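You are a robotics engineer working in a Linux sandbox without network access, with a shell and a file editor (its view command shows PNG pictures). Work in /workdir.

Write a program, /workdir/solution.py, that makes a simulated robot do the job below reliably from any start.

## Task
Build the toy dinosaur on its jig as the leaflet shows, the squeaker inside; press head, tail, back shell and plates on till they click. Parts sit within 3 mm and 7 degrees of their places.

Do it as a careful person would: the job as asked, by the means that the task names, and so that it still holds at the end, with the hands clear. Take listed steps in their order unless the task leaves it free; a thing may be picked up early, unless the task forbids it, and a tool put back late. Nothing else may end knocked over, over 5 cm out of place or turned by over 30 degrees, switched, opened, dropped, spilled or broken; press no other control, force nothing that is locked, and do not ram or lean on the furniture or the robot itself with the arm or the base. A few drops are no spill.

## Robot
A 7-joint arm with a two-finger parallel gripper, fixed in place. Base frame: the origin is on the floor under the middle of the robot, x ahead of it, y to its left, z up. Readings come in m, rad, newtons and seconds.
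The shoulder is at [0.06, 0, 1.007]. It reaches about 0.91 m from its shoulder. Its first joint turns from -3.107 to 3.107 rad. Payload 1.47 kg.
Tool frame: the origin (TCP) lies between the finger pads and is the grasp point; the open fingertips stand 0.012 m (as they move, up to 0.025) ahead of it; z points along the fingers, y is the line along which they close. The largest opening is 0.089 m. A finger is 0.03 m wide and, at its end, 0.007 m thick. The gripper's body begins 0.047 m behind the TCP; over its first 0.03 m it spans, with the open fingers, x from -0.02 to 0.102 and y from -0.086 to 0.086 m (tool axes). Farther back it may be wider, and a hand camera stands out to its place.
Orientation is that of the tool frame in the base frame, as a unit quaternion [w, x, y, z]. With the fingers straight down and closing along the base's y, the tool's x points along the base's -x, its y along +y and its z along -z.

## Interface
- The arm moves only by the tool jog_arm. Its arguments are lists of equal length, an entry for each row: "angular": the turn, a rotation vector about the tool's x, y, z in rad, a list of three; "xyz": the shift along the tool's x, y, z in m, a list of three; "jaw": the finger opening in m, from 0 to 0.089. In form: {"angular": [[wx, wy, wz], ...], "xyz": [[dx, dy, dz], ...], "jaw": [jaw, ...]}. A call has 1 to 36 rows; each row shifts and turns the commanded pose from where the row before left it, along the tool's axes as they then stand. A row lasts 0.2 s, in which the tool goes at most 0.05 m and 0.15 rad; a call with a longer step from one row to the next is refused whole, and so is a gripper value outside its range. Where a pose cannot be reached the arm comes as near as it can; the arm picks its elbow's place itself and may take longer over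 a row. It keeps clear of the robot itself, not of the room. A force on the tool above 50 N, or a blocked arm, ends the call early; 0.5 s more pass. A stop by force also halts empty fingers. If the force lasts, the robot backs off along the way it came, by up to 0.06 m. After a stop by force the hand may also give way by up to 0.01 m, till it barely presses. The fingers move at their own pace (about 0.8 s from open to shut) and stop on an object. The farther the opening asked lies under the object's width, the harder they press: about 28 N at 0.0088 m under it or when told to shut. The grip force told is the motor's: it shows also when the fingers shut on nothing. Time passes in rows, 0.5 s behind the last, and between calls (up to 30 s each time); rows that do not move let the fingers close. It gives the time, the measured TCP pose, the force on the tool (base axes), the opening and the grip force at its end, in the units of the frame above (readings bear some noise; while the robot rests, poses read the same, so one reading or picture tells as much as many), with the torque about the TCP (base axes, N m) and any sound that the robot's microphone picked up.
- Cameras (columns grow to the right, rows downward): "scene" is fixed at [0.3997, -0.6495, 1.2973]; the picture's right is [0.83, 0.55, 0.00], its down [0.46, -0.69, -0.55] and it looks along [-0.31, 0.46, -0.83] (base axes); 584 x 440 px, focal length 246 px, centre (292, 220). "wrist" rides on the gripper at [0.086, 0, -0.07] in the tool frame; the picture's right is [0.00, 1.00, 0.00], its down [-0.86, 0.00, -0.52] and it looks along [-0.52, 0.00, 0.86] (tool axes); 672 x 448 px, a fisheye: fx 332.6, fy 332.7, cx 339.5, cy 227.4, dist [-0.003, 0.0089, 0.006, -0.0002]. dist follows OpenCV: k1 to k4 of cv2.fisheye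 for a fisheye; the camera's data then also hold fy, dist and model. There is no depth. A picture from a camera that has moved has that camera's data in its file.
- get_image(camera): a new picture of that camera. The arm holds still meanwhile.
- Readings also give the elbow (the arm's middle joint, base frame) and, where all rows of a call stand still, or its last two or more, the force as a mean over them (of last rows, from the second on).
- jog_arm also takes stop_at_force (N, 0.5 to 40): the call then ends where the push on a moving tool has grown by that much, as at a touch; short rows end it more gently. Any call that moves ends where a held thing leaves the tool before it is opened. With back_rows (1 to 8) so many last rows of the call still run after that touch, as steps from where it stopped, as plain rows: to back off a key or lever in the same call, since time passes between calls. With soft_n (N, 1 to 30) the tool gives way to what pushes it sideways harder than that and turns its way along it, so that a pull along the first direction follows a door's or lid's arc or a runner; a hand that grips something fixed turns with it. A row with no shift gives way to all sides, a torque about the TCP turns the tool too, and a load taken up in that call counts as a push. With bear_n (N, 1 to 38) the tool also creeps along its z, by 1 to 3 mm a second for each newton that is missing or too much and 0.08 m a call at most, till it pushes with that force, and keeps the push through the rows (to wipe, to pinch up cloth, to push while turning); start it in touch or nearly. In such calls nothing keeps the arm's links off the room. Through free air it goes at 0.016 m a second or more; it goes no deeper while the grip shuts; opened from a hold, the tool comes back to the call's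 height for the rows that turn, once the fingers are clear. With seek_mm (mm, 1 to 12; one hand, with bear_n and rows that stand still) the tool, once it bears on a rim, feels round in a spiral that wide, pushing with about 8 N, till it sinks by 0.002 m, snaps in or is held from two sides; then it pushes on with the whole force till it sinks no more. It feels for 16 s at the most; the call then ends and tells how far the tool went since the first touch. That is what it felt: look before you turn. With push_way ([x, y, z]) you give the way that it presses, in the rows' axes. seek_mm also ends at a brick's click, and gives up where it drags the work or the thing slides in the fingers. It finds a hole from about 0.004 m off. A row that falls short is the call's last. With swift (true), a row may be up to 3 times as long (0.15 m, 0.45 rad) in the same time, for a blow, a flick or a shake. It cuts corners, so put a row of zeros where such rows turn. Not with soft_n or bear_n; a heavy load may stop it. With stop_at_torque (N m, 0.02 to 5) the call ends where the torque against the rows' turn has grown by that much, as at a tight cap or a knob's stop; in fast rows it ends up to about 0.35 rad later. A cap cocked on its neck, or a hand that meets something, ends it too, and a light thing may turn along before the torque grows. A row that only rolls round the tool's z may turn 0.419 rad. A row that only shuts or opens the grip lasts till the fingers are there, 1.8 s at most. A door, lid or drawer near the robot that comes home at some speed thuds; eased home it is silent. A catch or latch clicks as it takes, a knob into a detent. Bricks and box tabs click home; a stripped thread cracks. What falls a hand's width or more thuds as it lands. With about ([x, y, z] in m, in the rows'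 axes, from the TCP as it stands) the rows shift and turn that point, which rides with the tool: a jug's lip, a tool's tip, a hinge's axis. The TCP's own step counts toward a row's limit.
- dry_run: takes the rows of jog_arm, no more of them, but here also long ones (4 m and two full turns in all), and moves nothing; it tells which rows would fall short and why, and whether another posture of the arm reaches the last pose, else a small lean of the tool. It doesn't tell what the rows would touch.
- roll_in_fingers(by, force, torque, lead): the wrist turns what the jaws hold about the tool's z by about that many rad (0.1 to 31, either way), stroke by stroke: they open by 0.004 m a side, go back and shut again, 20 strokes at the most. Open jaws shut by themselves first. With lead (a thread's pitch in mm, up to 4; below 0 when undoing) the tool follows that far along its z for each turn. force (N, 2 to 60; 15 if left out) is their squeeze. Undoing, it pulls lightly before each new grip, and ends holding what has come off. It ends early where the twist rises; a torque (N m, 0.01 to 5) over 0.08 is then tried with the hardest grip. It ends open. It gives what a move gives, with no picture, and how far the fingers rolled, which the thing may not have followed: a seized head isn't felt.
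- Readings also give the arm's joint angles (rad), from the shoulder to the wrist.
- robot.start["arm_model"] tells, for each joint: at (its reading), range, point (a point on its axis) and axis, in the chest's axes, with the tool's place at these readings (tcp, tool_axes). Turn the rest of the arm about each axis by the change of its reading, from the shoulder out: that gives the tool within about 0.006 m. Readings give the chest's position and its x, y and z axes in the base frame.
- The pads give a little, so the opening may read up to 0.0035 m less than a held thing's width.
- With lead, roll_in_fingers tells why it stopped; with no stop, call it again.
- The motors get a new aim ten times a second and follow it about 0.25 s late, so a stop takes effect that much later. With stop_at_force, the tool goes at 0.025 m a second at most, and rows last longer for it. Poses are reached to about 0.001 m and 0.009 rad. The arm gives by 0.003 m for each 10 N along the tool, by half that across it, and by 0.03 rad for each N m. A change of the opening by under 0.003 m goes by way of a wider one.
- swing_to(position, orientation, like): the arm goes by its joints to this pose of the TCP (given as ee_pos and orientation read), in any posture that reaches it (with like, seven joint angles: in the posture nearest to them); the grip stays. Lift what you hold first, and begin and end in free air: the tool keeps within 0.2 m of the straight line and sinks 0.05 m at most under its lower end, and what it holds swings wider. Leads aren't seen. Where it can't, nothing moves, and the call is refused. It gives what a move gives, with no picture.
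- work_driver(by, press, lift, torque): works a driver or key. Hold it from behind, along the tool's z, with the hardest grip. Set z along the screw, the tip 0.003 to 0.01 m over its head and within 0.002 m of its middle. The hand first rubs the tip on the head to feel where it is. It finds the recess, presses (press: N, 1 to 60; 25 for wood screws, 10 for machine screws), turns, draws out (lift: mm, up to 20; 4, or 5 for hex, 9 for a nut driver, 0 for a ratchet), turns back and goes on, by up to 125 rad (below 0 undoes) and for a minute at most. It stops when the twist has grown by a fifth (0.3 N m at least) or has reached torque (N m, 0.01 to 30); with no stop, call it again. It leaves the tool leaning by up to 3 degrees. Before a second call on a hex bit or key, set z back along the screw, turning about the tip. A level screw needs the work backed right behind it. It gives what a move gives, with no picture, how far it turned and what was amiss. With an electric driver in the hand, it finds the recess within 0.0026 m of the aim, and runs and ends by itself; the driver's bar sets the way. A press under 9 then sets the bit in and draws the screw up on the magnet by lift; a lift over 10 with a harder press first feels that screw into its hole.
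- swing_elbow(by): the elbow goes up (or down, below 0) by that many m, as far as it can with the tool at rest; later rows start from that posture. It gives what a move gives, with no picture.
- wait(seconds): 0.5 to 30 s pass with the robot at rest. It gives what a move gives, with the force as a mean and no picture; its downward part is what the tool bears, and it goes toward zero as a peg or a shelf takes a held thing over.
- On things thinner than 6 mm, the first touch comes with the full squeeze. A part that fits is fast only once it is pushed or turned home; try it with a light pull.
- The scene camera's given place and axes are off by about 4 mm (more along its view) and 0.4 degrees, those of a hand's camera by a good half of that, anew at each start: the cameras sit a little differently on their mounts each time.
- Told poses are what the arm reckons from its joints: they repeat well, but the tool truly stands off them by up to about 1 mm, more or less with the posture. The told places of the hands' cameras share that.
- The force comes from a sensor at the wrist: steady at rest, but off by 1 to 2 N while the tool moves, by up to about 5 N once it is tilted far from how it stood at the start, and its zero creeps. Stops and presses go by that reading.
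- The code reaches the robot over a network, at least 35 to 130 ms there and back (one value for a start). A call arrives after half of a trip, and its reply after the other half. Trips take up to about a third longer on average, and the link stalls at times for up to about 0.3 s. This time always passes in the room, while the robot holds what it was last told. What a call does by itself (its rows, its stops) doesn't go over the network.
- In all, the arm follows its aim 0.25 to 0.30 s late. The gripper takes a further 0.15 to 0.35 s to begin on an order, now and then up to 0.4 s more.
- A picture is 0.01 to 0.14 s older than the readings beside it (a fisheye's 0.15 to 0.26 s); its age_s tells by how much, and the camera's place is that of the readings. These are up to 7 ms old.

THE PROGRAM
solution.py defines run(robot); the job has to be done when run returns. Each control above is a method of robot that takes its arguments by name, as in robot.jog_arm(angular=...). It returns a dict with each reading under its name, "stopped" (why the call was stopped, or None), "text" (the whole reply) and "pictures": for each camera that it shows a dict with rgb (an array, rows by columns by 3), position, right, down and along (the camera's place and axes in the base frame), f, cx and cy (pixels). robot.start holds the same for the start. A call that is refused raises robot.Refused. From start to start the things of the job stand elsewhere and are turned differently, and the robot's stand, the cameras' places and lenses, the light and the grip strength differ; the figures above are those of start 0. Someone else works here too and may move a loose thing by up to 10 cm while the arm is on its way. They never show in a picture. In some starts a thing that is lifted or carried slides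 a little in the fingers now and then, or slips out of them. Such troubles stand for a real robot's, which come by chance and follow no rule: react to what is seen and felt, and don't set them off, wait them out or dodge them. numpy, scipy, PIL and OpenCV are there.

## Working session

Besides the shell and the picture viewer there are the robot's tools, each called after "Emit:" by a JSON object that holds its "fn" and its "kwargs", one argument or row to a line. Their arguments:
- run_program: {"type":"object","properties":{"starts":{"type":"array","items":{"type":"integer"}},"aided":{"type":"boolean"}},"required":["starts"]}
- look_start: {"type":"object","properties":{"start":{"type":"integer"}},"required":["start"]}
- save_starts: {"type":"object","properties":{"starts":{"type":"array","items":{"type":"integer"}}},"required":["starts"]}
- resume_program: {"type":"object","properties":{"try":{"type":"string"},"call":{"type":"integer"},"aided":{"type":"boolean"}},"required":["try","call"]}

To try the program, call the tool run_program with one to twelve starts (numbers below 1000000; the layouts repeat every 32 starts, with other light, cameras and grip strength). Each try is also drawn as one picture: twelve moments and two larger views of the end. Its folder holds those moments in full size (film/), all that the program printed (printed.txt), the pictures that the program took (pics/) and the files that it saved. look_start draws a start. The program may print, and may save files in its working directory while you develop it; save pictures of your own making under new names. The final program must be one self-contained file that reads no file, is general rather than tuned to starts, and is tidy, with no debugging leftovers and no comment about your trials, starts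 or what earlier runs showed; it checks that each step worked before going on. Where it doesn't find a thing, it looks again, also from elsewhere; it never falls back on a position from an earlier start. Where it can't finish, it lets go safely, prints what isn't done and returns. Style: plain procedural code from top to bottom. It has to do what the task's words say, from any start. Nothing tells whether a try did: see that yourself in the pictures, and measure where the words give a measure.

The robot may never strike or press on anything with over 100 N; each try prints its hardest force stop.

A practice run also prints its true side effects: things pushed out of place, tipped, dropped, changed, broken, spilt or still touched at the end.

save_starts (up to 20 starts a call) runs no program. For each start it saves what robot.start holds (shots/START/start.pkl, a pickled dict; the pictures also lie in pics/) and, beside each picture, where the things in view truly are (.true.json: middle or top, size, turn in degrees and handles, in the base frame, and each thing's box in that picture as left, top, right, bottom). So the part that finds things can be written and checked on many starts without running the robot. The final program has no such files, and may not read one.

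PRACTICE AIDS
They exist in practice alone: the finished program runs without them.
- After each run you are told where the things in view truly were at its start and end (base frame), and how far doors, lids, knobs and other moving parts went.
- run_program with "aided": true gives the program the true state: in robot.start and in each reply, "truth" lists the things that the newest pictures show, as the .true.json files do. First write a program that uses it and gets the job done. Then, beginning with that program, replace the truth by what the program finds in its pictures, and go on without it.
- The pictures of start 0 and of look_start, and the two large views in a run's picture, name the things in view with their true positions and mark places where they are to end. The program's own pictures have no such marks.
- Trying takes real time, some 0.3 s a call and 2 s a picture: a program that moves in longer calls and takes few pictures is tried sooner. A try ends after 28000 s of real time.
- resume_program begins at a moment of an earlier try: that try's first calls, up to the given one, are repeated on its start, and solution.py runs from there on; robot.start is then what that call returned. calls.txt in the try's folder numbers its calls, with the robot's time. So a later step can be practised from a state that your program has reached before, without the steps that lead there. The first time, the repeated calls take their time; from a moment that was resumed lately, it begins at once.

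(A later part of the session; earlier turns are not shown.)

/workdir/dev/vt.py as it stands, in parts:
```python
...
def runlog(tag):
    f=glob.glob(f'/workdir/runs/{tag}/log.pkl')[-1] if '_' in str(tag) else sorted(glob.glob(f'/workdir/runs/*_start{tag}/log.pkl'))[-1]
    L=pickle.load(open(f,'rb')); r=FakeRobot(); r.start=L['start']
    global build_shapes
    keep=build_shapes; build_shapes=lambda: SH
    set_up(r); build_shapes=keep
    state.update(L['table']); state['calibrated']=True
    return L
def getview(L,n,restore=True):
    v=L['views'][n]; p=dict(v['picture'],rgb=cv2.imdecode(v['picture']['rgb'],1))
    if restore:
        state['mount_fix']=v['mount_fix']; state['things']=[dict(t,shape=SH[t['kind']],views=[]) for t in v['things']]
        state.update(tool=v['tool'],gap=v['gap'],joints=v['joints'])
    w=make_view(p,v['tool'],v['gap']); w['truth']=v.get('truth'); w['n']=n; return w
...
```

```bash
cd /workdir && for s in 3 5 12 13 29; do echo -n "$s: "; ls runs/023_start$s | tr '\n' ' '; echo; done; ls -la --time-style=+%H:%M runs/023_start*/trace.txt | awk '{print $5,$6,$7}'; du -sh runs; df -h /workdir | tail -1; grep -h "END cpu" runs/022_start*/trace.txt | cut -c1-50
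```

```text
3: pics printed.txt solution.py trace.txt 
5: pics printed.txt solution.py trace.txt 
12: pics printed.txt solution.py trace.txt 
13: pics printed.txt solution.py trace.txt 
29: pics printed.txt solution.py trace.txt 
12646 22:27 runs/023_start1/trace.txt
5799 21:55 runs/023_start12/trace.txt
3694 21:56 runs/023_start13/trace.txt
12028 22:29 runs/023_start14/trace.txt
6847 22:23 runs/023_start19/trace.txt
8918 22:38 runs/023_start22/trace.txt
13389 22:19 runs/023_start28/trace.txt
4023 21:56 runs/023_start29/trace.txt
3875 21:59 runs/023_start3/trace.txt
8681 22:40 runs/023_start30/trace.txt
7123 21:59 runs/023_start5/trace.txt
7464 22:24 runs/023_start8/trace.txt
3.7G	runs
/dev/vda        252G  5.2G   76G   7% /
933s c700 v130 END cpu 131.999321431 [('medium pla
2054s c1190 v268 END cpu 570.047394082 [('head', 8
1056s c740 v124 END cpu 168.819928303 [('tail', 8.
1053s c771 v138 END cpu 147.634668858 [('back', 0.
964s c674 v129 END cpu 152.608216619 [('leg', 1), 
898s c655 v121 END cpu 143.737513182 [('tail', 0.5
1039s c702 v141 END cpu 180.44785875 [('tail', 1),
2009s c860 v214 END cpu 1164.851589982 [('leg', 1)
776s c414 v97 END cpu 299.421185124 [('leg', 2), (
950s c676 v126 END cpu 174.939959917 [('leg', 1), 
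894s c418 v101 END cpu 442.030918161 [('leg', 1), 
1026s c699 v137 END cpu 165.544914516 [('leg', 1),
```

```bash
cd /workdir && for s in 3 5 12 13 29; do echo "$s: $(tail -1 runs/023_start$s/trace.txt | cut -c1-110) | $(cat runs/023_start$s/printed.txt | tail -2 | cut -c1-100) $(ls runs/023_start$s/pics | wc -l)"; done; python3 dev/an.py 023 12 3 5 13 29 | grep -v -E "inspect black.*(None|truth leg)|deliver FAILED gap 0.0|give_up lost_at \[|None views|review" | cut -c1-125 | head -30; OMP_NUM_THREADS=1 python3 - <<'EOF'
exec(open('/workdir/dev/vt.py').read())
import resource
print(resource.getrusage(0).ru_maxrss/1e3,'MB base')
L=runlog('023_start28'); v=getview(L,50); print(sum(a.nbytes for a in list(v.values())+list(v['maps'].values()) if hasattr(a,'nbytes'))/1e6,'MB per view')
EOF
```

```text
3: 638s c290 v71 inspect black [375.1 253.9 752.8] r0.07 -> squeaker [383.  245.4 775. ] q0.51 L29 h6 UNSURE view |  150
5: 799s c448 v98 inspect red [524.5 213.9 754.5] r0.07 -> small plate [523.4 213.6 754.2] q0.78 L1 h61 views 2 tr |  200
12: 709s c370 v78 inspect black [ 442.4 -184.5  763.6] r0.07 -> squeaker [ 453.5 -195.4  759.6] q0.46 L19 h-2 UNSU |  168
13: 544s c252 v58 inspect black [472.5 168.  774.3] r0.07 -> squeaker [473.4 134.  771.7] q0.48 L150 h84 UNSURE vi |  128
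29: 612s c295 v70 inspect black [ 501.1 -265.7  759.1] r0.07 -> squeaker [ 480.8 -268.9  793.8] q0.49 L108 h16 UNS |  150
== 12
  ( leg c0.1(p0.1 q0.0) y0 s0 d8 t0/0 m7 )
103s c49 v12 FORCED DROP leg [474.1 -111. 840.2] 29/30 gap 0.0
161s c70 v18 plan_step leg c3.9(p1.2 q0.3) y0 s-10 d3 t65/30 m7
228s c113 v24 aim hand q0.48 [-0.8 -0.1 0.3] [-0. -2. 0.] truth [1.5 -1. 1.2] L13 goal [0.3 -0.1 0.3]
235s c120 v25 aim hand q0.63 [0.1 -0.1 -0.5] [0.9 -13.1 0.4] truth [2.1 -1.4 0.8] L14 goal [0.4 -0.1 0.2]
255s c138 v27 set_in ok short 1.4 F[-0.2, 0.5, 0.2] 3N:4.0 5N:0.9 3N:4.3 5N:0.3 3N:4.6 5N:0.2 3N:4.6 5N:0.2 3N:2.9 5N:0.0 3N:
  ( belly c0.1(p0.0 q0.1) y0 s0 d9 t0/0 m7 )
469s c283 v55 FORCED DROP belly [373.1 121. 854.5] 11/57 gap 0.0
537s c313 v64 overview 
709s c370 v78 inspect black [442.4 -184.5 763.6] r0.07 -> squeaker [453.5 -195.4 759.6] q0.46 L19 h-2 UNSURE views 4
== 3
583s c278 v67 inspect black [335.1 324.4 791.6] r0.07 -> squeaker [352.9 331.3 747. ] q0.49 L69 h-116 UNSURE views 4
== 5
  ( head c1.7(p0.0 q1.3) y0 s6 d5 t0/0 m7 )
606s c298 v68 has_stayed True [0. -0.3 -1.1]
  ( tail c1.7(p0.0 q1.3) y0 s6 d5 t0/0 m7 )
665s c342 v75 has_stayed False [0. 0. 0.]
665s c342 v75 pick_up False gap 32.3/18.6
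== 13
463s c240 v54 inspect black [472.5 168. 774.3] r0.07 -> squeaker [460.4 145. 790.6] q0.58 L108 h75 UNSURE views 4
== 29
81s c35 v11 plan_step leg c3.3(p1.2 q0.7) y0 s-3 d5 t46/45 m7
  ( leg c0.1(p0.1 q0.0) y0 s0 d8 t0/0 m7 )
153s c79 v19 has_stayed False [0. 0. 0.]
153s c79 v19 pick_up False gap 36.3/22.5
  ( leg c0.0(p0.0 q0.0) y0 s0 d8 t1/0 m7 )
300s c182 v43 overview 
612s c295 v70 inspect black [501.1 -265.7 759.1] r0.07 -> squeaker [480.8 -268.9 793.8] q0.49 L108 h16 UNSURE views 4
128.78 MB base
16.5584 MB per view
```

```bash
cd /workdir && ls && wc -l src/*.py && cat mk.sh && cat src/0_head.py src/a_geom.py
```

```text
__pycache__
dev
mk.sh
pics
runs
shots
show.sh
solution.py
src
src_v1
start0
truth.py
    95 src/0_head.py
    54 src/a_geom.py
   180 src/b_shapes.py
   286 src/c_vision.py
    69 src/d_arm.py
   150 src/e_room.py
   189 src/f_motion.py
   150 src/g_survey.py
   246 src/h_parts.py
   182 src/i_plan.py
   201 src/j_handle.py
   258 src/z_run.py
  2060 total
#!/bin/sh
# usage: mk.sh [dev file ...]  -> solution.py
cd /workdir; cat src/*.py "$@" > solution.py; python3 -m py_compile solution.py && wc -l solution.py
"""Builds the toy dinosaur on its jig: legs, belly shell, squeaker, head, tail, back shell and five plates.

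Everything is found with the wrist camera, by fitting the parts' shapes to the edges in its pictures. Each part is
gripped in a way that suits both where it lies and where it goes, is measured again in the hand, is set in by feel,
and is checked by sight (and by its click) before the next one is fetched.
"""
import cv2
import numpy as np
from scipy import ndimage
from scipy.spatial import ConvexHull, cKDTree
from scipy.spatial.transform import Rotation

MM = 0.001
UP = np.array([0.0, 0.0, 1.0])

# The toy, in mm. On the jig and on the shells x points to the head.
LEG_SPOTS = ((34.4, 15.7), (34.4, -15.7), (-34.4, 19.2), (-34.4, -19.2))
POST_X = 36.3
# The places in the leaflet's order: the step, the part, what bears it, and its x, y, z and turn (degrees) on that.
PLACES = ([(0, "leg", "jig", x, y, 14.4, 0) for x, y in LEG_SPOTS]
          + [(1, "belly", "jig", 0, 0, 32.9, 0), (2, "squeaker", "belly", 0, 0, 22, 0), (3, "head", "belly", POST_X, 0, 22, 0),
             (3, "tail", "belly", -POST_X, 0, 22, 180), (4, "back", "belly", 0, 0, 31, 0)]
          + [(5, size + " plate", "back", x, 0, z, 0) for size, x, z in (
              ("small", -44.3, 28.7), ("medium", -23.1, 32), ("large", 0, 32.8), ("medium", 23.1, 32), ("small", 44.3, 28.7))])
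COVERED_BY = {"leg": "belly", "belly": "back", "squeaker": "back"}
RAIL_Y = 58.2
RAIL_SLOTS = (("medium plate", -76.1, 5.45), ("small plate", -38.05, 4.45), ("large plate", 0, 6.45),
              ("small plate", 38.05, 4.45), ("medium plate", 76.1, 5.45))
FLAT_TOPS = {"jig": [(95, 55, 0, 14)], "tray": [(148, 88, 0, 4)], "board": [(100, 85, 0, 6), (95.2, 11.1, RAIL_Y, 18)]}
# What tells one end from the other (red arrow, hole, orange top): its place and radius, and how it shows.
MARKS = {"jig": ((75.6, 0, 14.1), 6, "warmth"), "belly": ((22.0, 0, 22.2), 5.5, "warmth"),
         "leg": ((0, 0, 28), 7.5, "darkness"), "squeaker": ((0, 0, 25), 12, "warmth")}
MARK_CONTRAST = 0.25
USUAL_MAT = np.array([-0.23, -0.13, 4.86])
PLATES = ("small plate", "medium plate", "large plate")
ROUND = ("leg", "squeaker")
ON_POSTS = ("head", "tail")
TWO_WAY = PLATES + ("back",)
# A small part also fits inside a big one's outline, so the big ones get a start.
SIZE_BONUS = {"back": 0.2, "head": 0.1, "tail": 0.09}
CLICKING = PLATES + ON_POSTS + ("back",)
# For each part: how far above its seat it meets the socket, how near to its seat it is surely in, and the height on
# its axis at which fingertips press on it (mm).
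SOCKETS = {"leg": (6, 3.2, 28), "belly": (10, 4.5, 27), "squeaker": (5, 2.5, 25), "head": (14, 12, 15), "tail": (14, 12, 15),
           "back": (8, 3.8, 42.3), "small plate": (11, 6.5, 29), "medium plate": (11, 6.5, 36), "large plate": (11, 6.5, 43)}
# Where a part meets a rim, it is tried this far aside (mm, along and across the camera's line).
FEELERS = ((0, 0), (1.3, 0), (-1.3, 0), (0, 1.3), (0, -1.3), (2.5, 0), (-2.5, 0), (1.5, 2), (-1.5, 2), (-1.5, -2), (1.5, -2))
PARTS_BY_COLOUR = {"teal": ("back", "head", "tail", "leg"), "red": PLATES, "black": ("squeaker",), "cream": ("belly",)}

# Grips: a cost, the closing line's turn about the part's z and x (degrees), the x and z of the pinch, the width there,
# and how far the fingertips may reach past the pinch, the best first (mm).
GRIPS = {
    "leg": [(0, 0, 0, 0, 20, 22.5, (8, 5, 3)), (4, 0, 90, 0, 14, 28, (5,)), (4, 0, 180, 0, 8, 23.8, (6, 4))],
    "squeaker": [(0, 0, 0, 0, 18, 25.8, (6, 4.5, 3)), (4, 0, 90, 0, 12.5, 25, (5,)), (4, 0, 180, 0, 7, 25.8, (6, 4))],
    "belly": [(0, 0, 0, 0, 33, 58.6, (9, 6, 3))] + [(4, 0, roll, 0, 29, 60, (7, 4)) for roll in (-20, -10, 10, 20)],
    "back": [(0, 0, 0, 0, 14, 59, (6, 4, 2))] + [(4, 0, roll, 0, 13, 60, (5, 3)) for roll in (-14, -8, 8, 14)],
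    "head": [(0, 0, 0, 0, 11, 18.3, (5, 3, 1.5)), (2, 0, 0, 53, 14, 27, (9, 6, 3))]
            + [(4, 0, roll, 53, 14, 27.4, (6, 3)) for roll in (-20, -10, 10, 20)],
    "tail": [(0, 0, 0, 0, 11, 18.6, (5, 3, 1.5)), (2, 0, 0, 42, 8, 15, (5, 3))]
            + [(4, 0, roll, 42, 8, 15.2, (3, 1.5)) for roll in (-10, 10)] + [(4, spin, 0, 0, 11, 18.8, (5, 3)) for spin in (-20, 20)],
    "small plate": [(0, 0, 0, 0, 17.6, 10, (5, 3.6, 2.5)), (2.5, 90, 0, 0, 17.6, 15.8, (4, 2.5)), (6, 0, 90, 0, 14.5, 29, (3,))],
    "medium plate": [(0, 0, 0, 0, 20.4, 10, (7, 5, 3)), (2.5, 90, 0, 0, 20.4, 19.2, (4, 2.5)), (6, 0, 90, 0, 18, 36, (3,))],
    "large plate": [(0, 0, 0, 0, 23.2, 10, (9, 6, 3)), (2.5, 90, 0, 0, 23.2, 22.2, (4, 2.5)), (6, 0, 90, 0, 21.5, 43, (3,))],
}
# Where the fingers can't follow a part all the way in, they may let go higher: heights (mm) and their costs.
LET_GO = {"head": ((4.5, 0),), "tail": ((4.5, 0),), "leg": ((0, 0), (2, 1)), "squeaker": ((0, 0), (2, 1)),
          **{plate: ((0, 0), (2, 0.6), (4, 1.4)) for plate in PLATES}}
LET_GO_ON_TABLE = ((0, 0), (5, 3), (12, 6))

# What the big things look like from above: a colour between an outer and an inner oblong (half sizes and y, in mm).
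FOOTPRINTS = {"leaflet": [("pale", (208, 15, 15), (0, 0, 0)), ("mat", (235, 22, -5), (214, 50, 46))],
              "tray": [("yellow", (154, 94, 0), (142, 82, 0)), ("pale", (135, 75, 0), (0, 0, 0))],
              "board": [("pale", (98, 83, 0), (0, 0, 0)), ("mat", (115, 100, 0), (103, 88, 0))],
              "jig": [("pale", (93, 53, 0), (0, 0, 0)), ("mat", (110, 70, 0), (98, 58, 0))]}

# The robot.
UPPER_ARM, FOREARM, WRIST_OFFSET, HAND_LENGTH = 0.2977, 0.3512, 0.076, 0.247
UPPER_ARM_BEND, FOREARM_BEND = 0.1773, 0.2225
SHOULDER_HEIGHT = 0.267
WIDE_OPEN = 0.089
SEEN_BOXES = 6
HAND_SLACK = np.array([0, 0] + [3] * 10) * MM
FLOOR_SLACK = np.array([-0.4, 0] + [3] * 10) * MM
MOUNT_DOUBT = np.array([0.004, 0.004, 0.005, 0.008, 0.008, 0.008])
VIEW_DOUBT = np.array([0.3, 0.3, 1.2]) * MM

# Maps of the room.
CELL, MAP_CELLS = 0.005, 520
TRAVEL_HEIGHT = 0.06

MOST_FAILURES, MOST_MOVES = 8, 70

state = {}


# ---------------------------------------------------------------- geometry

def unit(v):
    return v / np.maximum(np.linalg.norm(v, axis=-1, keepdims=True), 1e-12)


def wrap(angle):
    return (angle + np.pi) % (2 * np.pi) - np.pi


def turn(vector):
    return Rotation.from_rotvec(vector).as_matrix()


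def turn_vector(R):
    return Rotation.from_matrix(R[:3, :3]).as_rotvec()


def pose(place=(0, 0, 0), R=np.eye(3)):
    T = np.eye(4)
    T[:3, :3], T[:3, 3] = R, place
    return T


def flat_pose(x, y, z, yaw=0.0):
    return pose((x, y, z), turn(UP * yaw))


def inverse(T):
    return pose(-T[:3, :3].T @ T[:3, 3], T[:3, :3].T)


def carry(T, points):
    return np.asarray(points) @ T[:3, :3].T + T[:3, 3]


def shifted(T, by):
    return pose(T[:3, 3] + by, T[:3, :3])


def heading(T):
    return np.arctan2(T[1, 0], T[0, 0])


def lean(T):
    return np.arccos(np.clip(T[2, 2], -1, 1))


def shortest_turn(a, b):
    """The rotation vector that takes direction a to direction b."""
    axis = np.cross(a, b)
    return unit(axis) * np.arctan2(np.linalg.norm(axis), np.dot(a, b))
```

```bash
cd /workdir && cat src/b_shapes.py src/c_vision.py
```

```text
# ---------------------------------------------------------------- shapes of the parts (built in mm, kept in m)

def loft(sections, caps=(True, True)):
    """A solid skinned over closed sections with equal numbers of corners."""
    sections = np.asarray(sections, float)
    count, n = sections.shape[:2]
    points, faces = list(sections.reshape(-1, 3)), []
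    for i in range(count - 1):
        for j in range(n):
            a, b = i * n + j, i * n + (j + 1) % n
            faces += [(a, b, b + n), (a, b + n, a + n)]
    if caps[0]:
        faces += [(len(points), (j + 1) % n, j) for j in range(n)]
        points.append(sections[0].mean(0))
    if caps[1]:
        faces += [(len(points), (count - 1) * n + j, (count - 1) * n + (j + 1) % n) for j in range(n)]
        points.append(sections[-1].mean(0))
    return np.array(points), np.array(faces)


def oval(a, b, z, x=0.0, y=0.0, n=24, power=2.0):
    t = (np.arange(n) + 0.5) * 2 * np.pi / n
    c, s = np.cos(t), np.sin(t)
    grow = 1 + np.pi ** 2 / (3 * n ** 2)
    return np.column_stack([x + grow * a * np.sign(c) * np.abs(c) ** (2 / power),
                            y + grow * b * np.sign(s) * np.abs(s) ** (2 / power), np.full(n, z)])


def oblong(a, b, z, x=0.0, y=0.0):
    return np.array([[x + a, y - b, z], [x + a, y + b, z], [x - a, y + b, z], [x - a, y - b, z]], float)


def turned(profile, x=0.0, y=0.0, n=24, caps=(True, True)):
    return loft([oval(r, r, z, x, y, n) for r, z in profile], caps)


def tube(stations, power):
    """A solid along x from stations of (x, half width, lowest z, highest z)."""
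    return loft([oval(w, (high - low) / 2, x, 0, (high + low) / 2, 20, power)[:, [2, 0, 1]]
                 for x, w, low, high in stations])


def block(a, b, low, high, x=0.0, y=0.0):
    return loft([oblong(a, b, low, x, y), oblong(a, b, high, x, y)])


def surface_points(triangles, spacing):
    found = []
    for a, b, c in triangles:
        m, n = (int(np.ceil(np.linalg.norm(side) / (0.7 * spacing))) + 1 for side in (b - a, c - a))
        u, v = np.meshgrid(np.linspace(0, 1, max(m, n)), np.linspace(0, 1, max(m, n)))
        inside = u + v <= 1.0001
        found.append(a + u[inside, None] * (b - a) + v[inside, None] * (c - a))
    found = np.concatenate(found)
    return found[np.unique(np.round(found / spacing), axis=0, return_index=True)[1]]


def make_shape(colour, solids, marks=(), blinds=(), crease=1.2, spacing=2.0):
    """Joins solids, marks (closed lines on an upward face) and blinds (solids that only hide) into one shape."""
    points, edges, sides, triangles = [], [], [], []
    for corners, faces in solids:
        base = len(points)
        points += list(corners)
        triangles.append(corners[faces])
        a, b, c = triangles[-1].transpose(1, 0, 2)
        owners = {}
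        for face, normal in zip(faces + base, unit(np.cross(b - a, c - a))):
            for edge in zip(face, np.roll(face, 1)):
                owners.setdefault(tuple(sorted(edge)), []).append(normal)
        edges += [edge for edge, pair in owners.items() if len(pair) == 2]
        sides += [pair for pair in owners.values() if len(pair) == 2]
    sharp = [np.dot(*pair) < np.cos(crease) for pair in sides]
    for line in marks:
        base = len(points)
        points += list(np.asarray(line, float))
        edges += [(base + j, base + (j + 1) % len(line)) for j in range(len(line))]
        sides += [[UP, UP]] * len(line)
        sharp += [True] * len(line)
    body = surface_points(np.concatenate(triangles), spacing) * MM
    triangles = np.concatenate(triangles + [corners[faces] for corners, faces in blinds])
    points, skin = np.array(points) * MM, surface_points(triangles, spacing) * MM
    low, high = points.min(0), points.max(0)
    axis = np.argmax(high - low)
    cuts = np.linspace(low[axis], high[axis], 5 if high[axis] - low[axis] > 0.06 else 3)
    slabs = [body[(body[:, axis] > a - spacing * MM) & (body[:, axis] < b + spacing * MM)] for a, b in zip(cuts, cuts[1:])]
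    return {"colour": colour, "points": points, "edges": np.array(edges), "sides": np.array(sides),
            "sharp": np.array(sharp), "triangles": triangles * MM, "skin": skin, "middle": (low + high) / 2,
            "radius": np.linalg.norm(high - low) / 2, "slabs": [slab[ConvexHull(slab).vertices] for slab in slabs]}


def jig_shape():
    rings = [turned([(15.35, 14), (15.35, 20), (15, 20), (12.65, 18.6), (12.65, 14)], x, y, 28, (False, False))
             for x, y in LEG_SPOTS]
    marks = [oval(r, r, 14.05, x, y, 28) for x, y in LEG_SPOTS for r in (15.5, 12.5)]
    marks.append([(72.7, 5.1, 14.1), (80.7, 0, 14.1), (72.7, -5.1, 14.1)])
    return make_shape(None, [block(95, 55, 0, 14)] + rings, marks, spacing=3)


def belly_wall(side):
    """One of the two walls between the belly shell's hollow and its outside."""
    sections = []
    for z, a, b in ((22, 60.65, 29.2), (27.3, 63, 29.7), (32.7, 63.95, 29.75), (38, 64.5, 29.8)):
        t = np.linspace(np.arcsin((10 / b) ** 1.4), np.pi - np.arcsin((8.5 / b) ** 1.4), 21)
        line = np.column_stack([a * np.sign(np.cos(t)) * np.abs(np.cos(t)) ** (1 / 1.4), b * np.sin(t) ** (1 / 1.4)])
        line = np.vstack([line, [(-48.2, 8.5), (-48.2, 20), (48.2, 20), (48.2, 10)]])
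        sections.append(np.column_stack([line * [1, side], np.full(25, z)])[::side])
    points, faces = loft(sections, (False, False))
    top = np.array([(24, 0, 23), (23, 10, 22), (22, 20, 21)] + [(23 - (i >= 10), i, i + 1) for i in range(20)])
    return points, np.vstack([faces, 75 + (top if side > 0 else (24 - top)[:, ::-1])])


def belly_shape():
    hull = [oval(a, b, z, n=40, power=2.8) for z, a, b in ((8.3, 49.1, 22), (13, 54.7, 26.6), (17, 58.2, 27.85), (22, 60.65, 29.2))]
    solids = [loft(hull, (True, False)), belly_wall(1), belly_wall(-1),
              turned([(15.55, 22), (15.55, 26.85), (13.25, 25), (13.25, 22)], caps=(False, False))]
    solids += [turned([(r, 22), (r, 33), (r - 1, 35.9)], x, 0, 12, (False, True)) for x, r in ((POST_X, 3.4), (-POST_X, 4.5))]
    solids += [turned([(2.9, 0), (4, 1.4), (4, 10)], x, y, 10, (True, False)) for x, y in LEG_SPOTS]
    floor = loft([oval(60, 29, z, power=2.8) for z in (21.8, 21.9)], (False, True))
    return make_shape("cream", solids, [[(19.2, 5, 22.2), (27.1, 0, 22.2), (19.2, -5, 22.2)]], [floor], spacing=2.5)


def back_shape():
    dome = ((6, 64.4, 29.75), (12.4, 64.05, 29.8), (18.8, 62.4, 28.8), (25.2, 59.2, 27.05), (30.5, 54.2, 24.05),
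            (34.7, 48, 20.25), (37.9, 42.3, 16), (40.5, 31, 12), (42, 18.3, 6), (42.3, 12, 2))
    marks = [[(s * (x - a), -2.65, inner), (s * (x + a), -2.65, outer), (s * (x + a), 2.65, outer), (s * (x - a), 2.65, inner)]
             for x, a, inner, outer, signs in ((0, 6.3, 42.2, 42.2, (1,)), (23.1, 5.2, 41.9, 41.2, (1, -1)),
                                               (44.3, 4.2, 38.9, 34.8, (1, -1))) for s in signs]
    lip = block(40, 19.5, 0, 6)
    return make_shape("teal", [loft([oval(a, b, z, n=40, power=2.76) for z, a, b in dome])], marks, [lip], spacing=2.5)


def hub(bore):
    return turned([(bore, 0), (9.55, 0), (9.55, 15), (bore, 15), (bore, 0)], caps=(False, False))


def head_shape():
    stations = ((7, 5.7, 0.4, 14.1), (12, 8.2, 0, 14.8), (22, 9.15, 0, 14.8), (32, 9.4, 0, 15.9), (40, 10.4, 0, 21.3),
                (48, 12.65, 0, 26.5), (52.7, 13.7, 0, 29.9), (66, 13.25, 0, 26), (74, 11.1, 0.9, 20.3),
                (80, 8.75, 1.6, 15.7), (82.9, 5.7, 2.9, 12.7))
    return make_shape("teal", [hub(3.5), tube(stations, 2.9)], crease=1.3)


def tail_shape():
    stations = ((7, 5.5, 0, 13.7), (12, 7.4, 0.2, 14.45), (25, 7.7, 0.5, 14.5), (40, 7.5, 0.8, 14.85), (50, 7.15, 2, 15.8),
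                (60, 6.1, 4.6, 17.1), (70, 4.8, 9.7, 19.5), (80, 2.2, 15.6, 24), (88.3, 1, 20, 26))
    spikes = []
    for foot, point in (((62.8, 3.2, 16.6), (64.8, 8.7, 25.5)), ((74.5, 2.6, 19.8), (77, 8.7, 29.5))):
        for side in (1, -1):
            a, b = np.multiply(foot, [1, side, 1]), np.multiply(point, [1, side, 1])
            corners, faces = turned([(2.3, 0), (0.7, np.linalg.norm(b - a))], n=8)
            spikes.append((corners @ turn(shortest_turn(UP, unit(b - a))).T + a, faces))
    return make_shape("teal", [hub(4.5), tube(stations, 3.0)], blinds=spikes, crease=1.3)


def plate_shape(tab, foot, width, height):
    blade = height - 10
    levels = ((tab - 1.4, 1.1, 0), (tab, 2.5, 1.5), (tab, 2.5, 10.1), (foot, 4.9, 10.1), (width, 4.9, 10 + 0.4 * blade),
              (0.74 * width, 4.35, 10 + 0.66 * blade), (0.85, 1.3, height))
    return make_shape("red", [loft([oblong(*level) for level in levels])], crease=0.5, spacing=1.5)


def build_shapes():
    leg = ((11, 0), (11.95, 1.5), (11.9, 8), (11.2, 14), (10.85, 20), (11.05, 28), (5.7, 28), (4.1, 26.3), (4.1, 14))
    squeaker = turned([(12.1, 0), (13.05, 1), (13.05, 23.9), (12, 25)], n=28)
    rim = [oval(a, b, z, n=56, power=14) for a, b, z in ((148, 88, 0), (155, 95, 14), (149, 89, 14), (141, 81, 4))]
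    slots = [oblong(a, 2.95, 18.05, x, RAIL_Y) for kind, x, a in RAIL_SLOTS]
    sheet = loft([oblong(211, 1.5, 0), oblong(211, 1.5, 262, 0, 151)])
    strut = loft([oblong(211, 90, 0, 0, 103), oblong(211, 1, 250, 0, 150)])
    return {
        "jig": jig_shape(), "belly": belly_shape(), "back": back_shape(), "head": head_shape(), "tail": tail_shape(),
        "leg": make_shape("teal", [turned(leg, n=28)], crease=0.6),
        "squeaker": make_shape("black", [squeaker], [oval(9.55, 9.55, 25.15), oval(2.3, 2.3, 25.15, n=12)], crease=1.3),
        "small plate": plate_shape(4, 4.7, 7.9, 29), "medium plate": plate_shape(5, 6, 9.6, 36),
        "large plate": plate_shape(6, 6.9, 11.1, 43),
        "tray": make_shape("yellow", [loft(rim)], crease=3, spacing=4),
        "board": make_shape(None, [block(100, 85, 0, 6), block(95.2, 11.1, 6.1, 18, 0, RAIL_Y)], slots, spacing=4),
        "leaflet": make_shape(None, [sheet], blinds=[strut], spacing=12),
    }


# ---------------------------------------------------------------- pictures

def project(view, points):
    """Pixels of points given in the fisheye camera's own frame."""
    radial = np.hypot(points[..., 0], points[..., 1]) + 1e-12
    t = np.arctan2(radial, points[..., 2])
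    k = view["dist"]
    bent = t * (1 + t ** 2 * (k[0] + t ** 2 * (k[1] + t ** 2 * (k[2] + t ** 2 * k[3]))))
    return points[..., :2] * (bent / radial)[..., None] * view["focal"] + view["centre"]


def camera_of(view):
    return view["told"] @ state["mount_fix"]


def pixels(view, points):
    return project(view, carry(inverse(camera_of(view)), points))


def sight_lines(view, uv):
    """Base-frame directions of the rays through these pixels."""
    xy = (np.asarray(uv, float) - view["centre"]) / view["focal"]
    bent = np.linalg.norm(xy, axis=-1, keepdims=True) + 1e-12
    k, t = view["dist"], bent
    for _ in range(6):
        t = bent / (1 + t ** 2 * (k[0] + t ** 2 * (k[1] + t ** 2 * (k[2] + t ** 2 * k[3]))))
    return np.concatenate([xy / bent * np.sin(t), np.cos(t)], -1) @ camera_of(view)[:3, :3].T


def at_height(view, uv, z):
    rays, eye = sight_lines(view, uv), camera_of(view)[:3, 3]
    return eye + rays * ((z - eye[2]) / np.minimum(rays[..., 2:], -1e-3))


def sample(image, uv):
    flat = np.asarray(uv, np.float32).reshape(-1, 2)
    padded = np.zeros((-(-len(flat) // 256) * 256 + 256, 2), np.float32)
    padded[:len(flat)] = flat
    values = cv2.remap(image, padded.reshape(-1, 256, 2), None, cv2.INTER_LINEAR)
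    return values.reshape((-1,) + image.shape[2:])[:len(flat)].reshape(uv.shape[:-1] + image.shape[2:])


def ramp(x, low, high):
    return np.clip((x - low) / (high - low), 0, 1).astype(np.float32)


def log_colours(rgb, blur):
    logs = np.log(cv2.GaussianBlur(rgb.astype(np.float32), (0, 0), blur) + 6)
    return logs[..., 0] - logs[..., 1], logs[..., 2] - logs[..., 1], logs[..., 1]


def mat_colour(rgb):
    """The commonest greenish colour of a picture: that of the table mat."""
    red, blue, level = log_colours(rgb, 2.0)
    green = (red + blue < -0.22) & (red < -0.03) & (blue < 0.03) & (level > 3.9)
    if green.mean() < 0.03:
        return None
    counts, a, b = np.histogram2d(red[green], blue[green], 50, [[-0.9, 0.1], [-0.9, 0.1]])
    i, j = np.unravel_index(cv2.GaussianBlur(counts, (0, 0), 1.0).argmax(), counts.shape)
    near = green & (np.hypot(red - a[i] - 0.01, blue - b[j] - 0.01) < 0.06)
    return np.array([np.median(red[near]), np.median(blue[near]), np.median(level[near])])


def against_mat(rgb, mat):
    """Each pixel's log colour less that of the mat around it, which follows the light across the picture."""
    logs = np.dstack(log_colours(rgb, 0.8))
    small = cv2.resize(logs, None, fx=0.25, fy=0.25, interpolation=cv2.INTER_AREA)
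    field = np.zeros_like(small) + np.float32(mat)
    for _ in range(4):
        weight = (ramp(-np.linalg.norm((small - field)[..., :2], axis=2), -0.09, -0.04) * ramp(small[..., 2], 3.3, 3.8))[..., None]
        near, far = ([cv2.GaussianBlur(image, (0, 0), blur) for image in (weight * small, weight[..., 0])] for blur in (8, 25))
        field = (near[0] + 0.1 * far[0] + 1e-3 * np.float32(mat)) / (near[1] + 0.1 * far[1] + 1e-3)[..., None]
    return (logs - cv2.resize(field, logs.shape[1::-1])).transpose(2, 0, 1)


def colour_maps(rgb, mat):
    """How much each pixel looks like each material."""
    red, blue, level = against_mat(rgb, mat)
    lit, neutral = ramp(level, -1.7, -1.2), ramp(red + 0.5 * blue, 0.11, 0.16) * ramp(-red, -0.5, -0.38)
    yellow = ramp(-blue, 0.12, 0.28) * ramp(red, 0.08, 0.18) * ramp(-red - 0.9 * blue, -0.35, -0.15)
    orange = ramp(cv2.GaussianBlur(yellow * ramp(red + 0.05 * blue, 0.24, 0.29), (0, 0), 1.5), 0.15, 0.4)
    teal = ramp(blue - 0.2 * red, 0.04, 0.1) * ramp(-red - blue, -0.26, -0.19) * lit
    cream = neutral * ramp(-blue, -0.045, -0.01) * ramp(blue, -0.25, -0.15) * ramp(level, -0.7, -0.4)
    r, g, b = cv2.GaussianBlur(rgb.astype(np.float32), (0, 0), 0.8).transpose(2, 0, 1)
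    glare = ramp(g, 225, 245) * ramp(mat[2], 5.15, 5.25)
    return {
        "red": ramp(red, 0.45, 0.75) * ramp(red + 0.9 * blue, 0.2, 0.4),
        "teal": np.maximum(teal, glare * ramp(b - r, 16, 28) * ramp(b - g, -12, -5)),
        "yellow": yellow,
        "black": np.maximum(ramp(-level, 0.35, 0.7) * ramp(-red, -0.45, -0.3) * (1 - teal), orange),
        "pale": neutral * ramp(level, -0.6, -0.3) * ramp(blue, -0.3, -0.15),
        "cream": np.maximum(cream, glare * ramp(r - b, 4, 10) * ramp(b, 175, 200) * ramp(r - g, -8, -3)),
        "mat": ramp(-np.hypot(red, blue), -0.1, -0.05) * lit,
    }


def open_pixels(view):
    """1 where the picture shows the room, 0 on the hand and outside the lens's circle."""
    height, width = view["rgb"].shape[:2]
    mask = np.zeros((height, width), np.uint8)
    cv2.circle(mask, tuple(int(c) for c in view["centre"]), int(1.03 * view["focal"][0]), 1, -1)
    cv2.rectangle(mask, (0, 0), (width - 1, height - 1), 0, 3)
    for low, high in hand_boxes(view["gap"], 1 * MM if state["calibrated"] else 3.5 * MM)[:SEEN_BOXES]:
        steps = np.stack(np.meshgrid(*np.linspace(low, high, 4).T), -1).reshape(-1, 3)
        for side in (1, -1):
            uv = pixels(view, carry(view["tool"], steps * [1, side, 1]))
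            cv2.fillConvexPoly(mask, cv2.convexHull(uv.astype(np.int32)), 0)
    return mask.astype(np.float32)


def told_camera(picture):
    axes = np.column_stack([picture["right"], picture["down"], picture["along"]])
    return pose(picture["position"], Rotation.from_matrix(axes).as_matrix())


def make_view(picture, tool, gap):
    rgb = picture["rgb"]
    view = {"told": told_camera(picture), "tool": tool, "gap": gap,
            "focal": np.array([picture["f"], picture["fy"]]), "dist": picture["dist"],
            "centre": np.array([picture["cx"], picture["cy"]]), "rgb": rgb}
    seen = mat_colour(rgb)
    if state["mat"] is None:
        state["mat"] = seen
    usual = USUAL_MAT if state["mat"] is None else state["mat"]
    view["maps"] = colour_maps(rgb, seen if seen is not None and np.linalg.norm(seen[:2] - usual[:2]) < 0.1 else usual)
    smooth = cv2.GaussianBlur(rgb.astype(np.float32), (0, 0), 0.6)
    luma = smooth @ np.float32([0.3, 0.59, 0.11])
    view["tones"] = np.dstack([luma, 1.5 * (smooth[..., 0] - luma), 1.5 * (smooth[..., 2] - luma)])
    red, blue, level = log_colours(rgb, 0.6)
    view["warmth"], view["darkness"] = red - blue, -level
    view["open"] = open_pixels(view)
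    return view


# ---------------------------------------------------------------- fitting shapes to the edges in pictures

def hidden(points, eye, triangles, slack=0.8 * MM):
    """Which points have one of the triangles between them and the eye."""
    a, b, c = (triangles - eye).transpose(1, 0, 2)
    planes = np.stack([np.cross(b, c), np.cross(c, a), np.cross(a, b)])
    volume = np.einsum("ij,ij->i", a, planes[0])
    facing = volume < -1e-14
    planes = (planes[:, facing] / volume[facing, None]).astype(np.float32)
    rays = (points - eye).astype(np.float32)
    u, v, w = planes @ rays.T
    nearer = u + v + w > 1 + slack / np.linalg.norm(rays, axis=1)
    return ((np.minimum(np.minimum(u, v), w) > 1e-6) & nearer).any(0)


def behind_hand(view, points):
    into = inverse(view["tool"])
    eye = carry(into, camera_of(view)[:3, 3])
    rays = carry(into, points) - eye
    rays[:, 1] = np.abs(rays[:, 1] + eye[1]) - np.sign(rays[:, 1] + eye[1]) * eye[1]
    eyes = np.tile(eye, (len(rays), 1))
    eyes[:, 1] *= np.sign(carry(into, points)[:, 1])
    boxes = hand_boxes(view["gap"], 0.7 * MM if state["calibrated"] else 3.5 * MM)[:SEEN_BOXES]
    crossings = (boxes[:, :, None] - eyes) / np.where(np.abs(rays) < 1e-9, 1e-9, rays)
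    enter, leave = crossings.min(1).max(2), crossings.max(1).min(2)
    return ((enter < leave) & (enter < 1) & (leave > 0)).any(0)


def contour(shape, T, view, screens=(), spacing=2.5, most=450):
    """Points along the visible edges of a shape, with their pixels and outward normals in the picture."""
    eye = carry(inverse(T), camera_of(view)[:3, 3])
    ends = shape["points"][shape["edges"]]
    facing = np.einsum("ijk,ik->ij", shape["sides"], unit(eye - ends.mean(1)))
    outline = facing[:, 0] * facing[:, 1] < 0
    index = np.flatnonzero(outline | (shape["sharp"] & (facing.max(1) > 0.15)))
    uv = pixels(view, carry(T, ends[index]))
    run = np.concatenate([[0], np.cumsum(np.minimum(np.linalg.norm(uv[:, 1] - uv[:, 0], axis=1), 400))])
    marks = np.arange(spacing / 2, run[-1], max(spacing, run[-1] / most))
    slot = np.searchsorted(run, marks) - 1
    edge, share = index[slot], (marks - run[slot]) / (run[slot + 1] - run[slot])
    points = ends[edge, 0] + share[:, None] * (ends[edge, 1] - ends[edge, 0])
    along = unit(ends[edge, 1] - ends[edge, 0])
    out = unit(np.cross(along, points - eye))
    out *= np.where(np.einsum("ij,ij->i", out, shape["sides"][edge].sum(1)) < 0, -1, 1)[:, None]
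    placed = carry(T, points)
    uv = pixels(view, placed)
    normal = unit(pixels(view, carry(T, points + 1e-4 * along)) - uv)[:, ::-1] * [1, -1]
    aside = pixels(view, carry(T, points + 1e-4 * out)) - uv
    normal *= np.where(np.einsum("ij,ij->i", normal, aside) < 0, -1, 1)[:, None]
    size = np.array(view["rgb"].shape[1::-1])
    keep = np.all((uv > 6) & (uv < size - 7), 1) & (np.linalg.norm(uv - view["centre"], axis=1) < view["focal"][0])
    keep[keep] = ~behind_hand(view, placed[keep])
    keep[keep] = ~hidden(points[keep] + 0.1 * MM * out[keep], eye, shape["triangles"])
    for other, other_T in screens:
        into = inverse(other_T)
        from_eye, middle = carry(into @ T, eye), other["middle"]
        seen = carry(into, placed)
        near = keep & (np.linalg.norm(np.cross(unit(seen - from_eye), middle - from_eye), axis=1) < other["radius"])
        if near.any():
            keep[near] = ~hidden(seen[near], from_eye, other["triangles"], 0.3 * MM)
    return {"points": placed[keep], "uv": uv[keep], "normal": normal[keep], "outline": outline[edge[keep]],
            "colour": shape["colour"], "length": keep.sum() * max(spacing, run[-1] / most)}


def edge_scores(view, line, reach):
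    """How well each step along each contour point's normal looks like the shape's edge."""
    steps = np.arange(-reach - 3, reach + 3.01, 0.5)
    spots = line["uv"][:, None] + steps[:, None] * line["normal"][:, None]
    tangent = (line["normal"][:, ::-1] * [1, -1])[:, None]
    tones = sum(sample(view["tones"], spots + k * tangent) for k in (-1, 0, 1)) / 3
    slope = np.linalg.norm(tones[:, 2:] - tones[:, :-2], axis=2)[:, 5:-5]
    scaled = slope / (tones[:, 6:-6, 0] + 40)
    score = scaled ** 2 / (scaled ** 2 + 0.035 ** 2)
    if line["colour"] in ("teal", "red"):
        match = sample(view["maps"][line["colour"]], spots)
        inner, outer = (match[:, :-12] + match[:, 2:-10]) / 2, (match[:, 12:] + match[:, 10:-2]) / 2
        score = score * np.where(line["outline"][:, None], (0.3 + 0.7 * inner) * (1 - 0.5 * outer), 0.8)
    return steps[6:-6], slope, score


def match_edges(view, line, width):
    """For each contour point, how far along its normal the likeliest edge lies, and a weight."""
    steps, slope, score = edge_scores(view, line, np.ceil(2.2 * width + 1))
    peak = (slope[:, 1:-1] >= slope[:, :-2]) & (slope[:, 1:-1] > slope[:, 2:])
    liking = peak * score[:, 1:-1] * np.exp(-0.5 * (steps[1:-1] / width) ** 2)
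    best, rows = liking.argmax(1) + 1, np.arange(len(slope))
    a, b, c = slope[rows, best - 1], slope[rows, best], slope[rows, best + 1]
    offset = steps[best] + 0.25 * np.clip((c - a) / np.maximum(2 * b - a - c, 1e-6), -1, 1)
    return offset, score[rows, best] * (liking.max(1) > 0)


def pixel_rates(view, line, pivot):
    """How the contour points move along their normals for shifts along, and turns about, the pivot frame's axes."""
    by_place = np.column_stack([np.einsum("ij,ij->i", pixels(view, line["points"] + 1e-5 * axis) - line["uv"], line["normal"])
                                for axis in np.eye(3)]) / 1e-5
    by_turn = np.cross(line["points"] - pivot[:3, 3], by_place)
    return np.hstack([by_place @ pivot[:3, :3], by_turn @ pivot[:3, :3]])


def nudge(pivot, x):
    """The base-frame motion that shifts by x[:3] and turns by x[3:] in the pivot frame."""
    return pivot @ pose(x[:3], turn(x[3:6])) @ inverse(pivot)


def fit(members, views, spread, axes=np.eye(3), widths=(4, 2.5, 1.5, 1, 1), screens=(), start=None, calibrate=False):
    """Moves a rigid group of (shape, pose) onto the edges in the views.

    spread is the doubt in the given pose: three shifts and three turns along the axes. Each view may be off by a
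    little on its own, most of all in depth; with calibrate the camera's mount is corrected too. Returns the motion
    and the share of the contour that lies on an edge.
    """
    pivot = pose(carry(members[0][1], members[0][0]["middle"]), axes)
    doubt = np.concatenate([spread, MOUNT_DOUBT if calibrate else np.full(6, 1e-9), np.tile(VIEW_DOUBT, len(views))])
    sights = [turn(shortest_turn(UP, unit(camera_of(view)[:3, 3] - pivot[:3, 3]))) for view in views]
    x, mount, quality = np.zeros(len(doubt)), state["mount_fix"], 0.0
    if start is not None:
        begun = inverse(pivot) @ start @ pivot
        x[:6] = np.concatenate([begun[:3, 3], turn_vector(begun)])
    for width in widths:
        rates, offsets, weights, shares = [], [], [], []
        for k, view in enumerate(views):
            motion = shifted(nudge(pivot, x), sights[k] @ x[12 + 3 * k:15 + 3 * k])
            placed = [(shape, motion @ T) for shape, T in members]
            lines = [contour(shape, T, view, placed[:i] + placed[i + 1:] + list(screens)) for i, (shape, T) in enumerate(placed)]
            count = sum(len(line["uv"]) for line in lines)
            for line in (line for line in lines if len(line["uv"])):
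                offset, weight = match_edges(view, line, width)
                rate = np.zeros((len(offset), len(x)))
                rate[:, :6] = pixel_rates(view, line, pose(carry(motion, pivot[:3, 3]), axes))
                rate[:, 12 + 3 * k:15 + 3 * k] = rate[:, :3] @ axes.T @ sights[k]
                if calibrate:
                    rate[:, 6:12] = -pixel_rates(view, line, camera_of(view))
                rates.append(rate)
                offsets.append(offset)
                weights.append(weight)
                shares.append(np.full(len(offset), min(1, 40 / count)))
        if sum(map(len, offsets)) < 12:
            return np.eye(4), 0.0
        rate, offset, weight, share = (np.concatenate(v) for v in (rates, offsets, weights, shares))
        step, scaled = np.zeros(len(x)), rate * doubt
        for _ in range(5):
            miss = offset - rate @ step
            trust = weight * share / (1 + (miss / (0.45 * width)) ** 2) / (0.15 + 0.1 * width) ** 2
            step = doubt * np.linalg.solve(scaled.T @ (scaled * trust[:, None]) + np.eye(len(x)),
                                           scaled.T @ (trust * offset) - x / doubt)
        x += step
        quality = np.mean(ramp(weight, 0.1, 0.35) * np.exp(-0.5 * ((offset - rate @ step) / 0.7) ** 2))
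        if calibrate:
            state["mount_fix"] = mount @ pose(x[6:9], turn(x[9:12]))
    return nudge(pivot, x), quality
```

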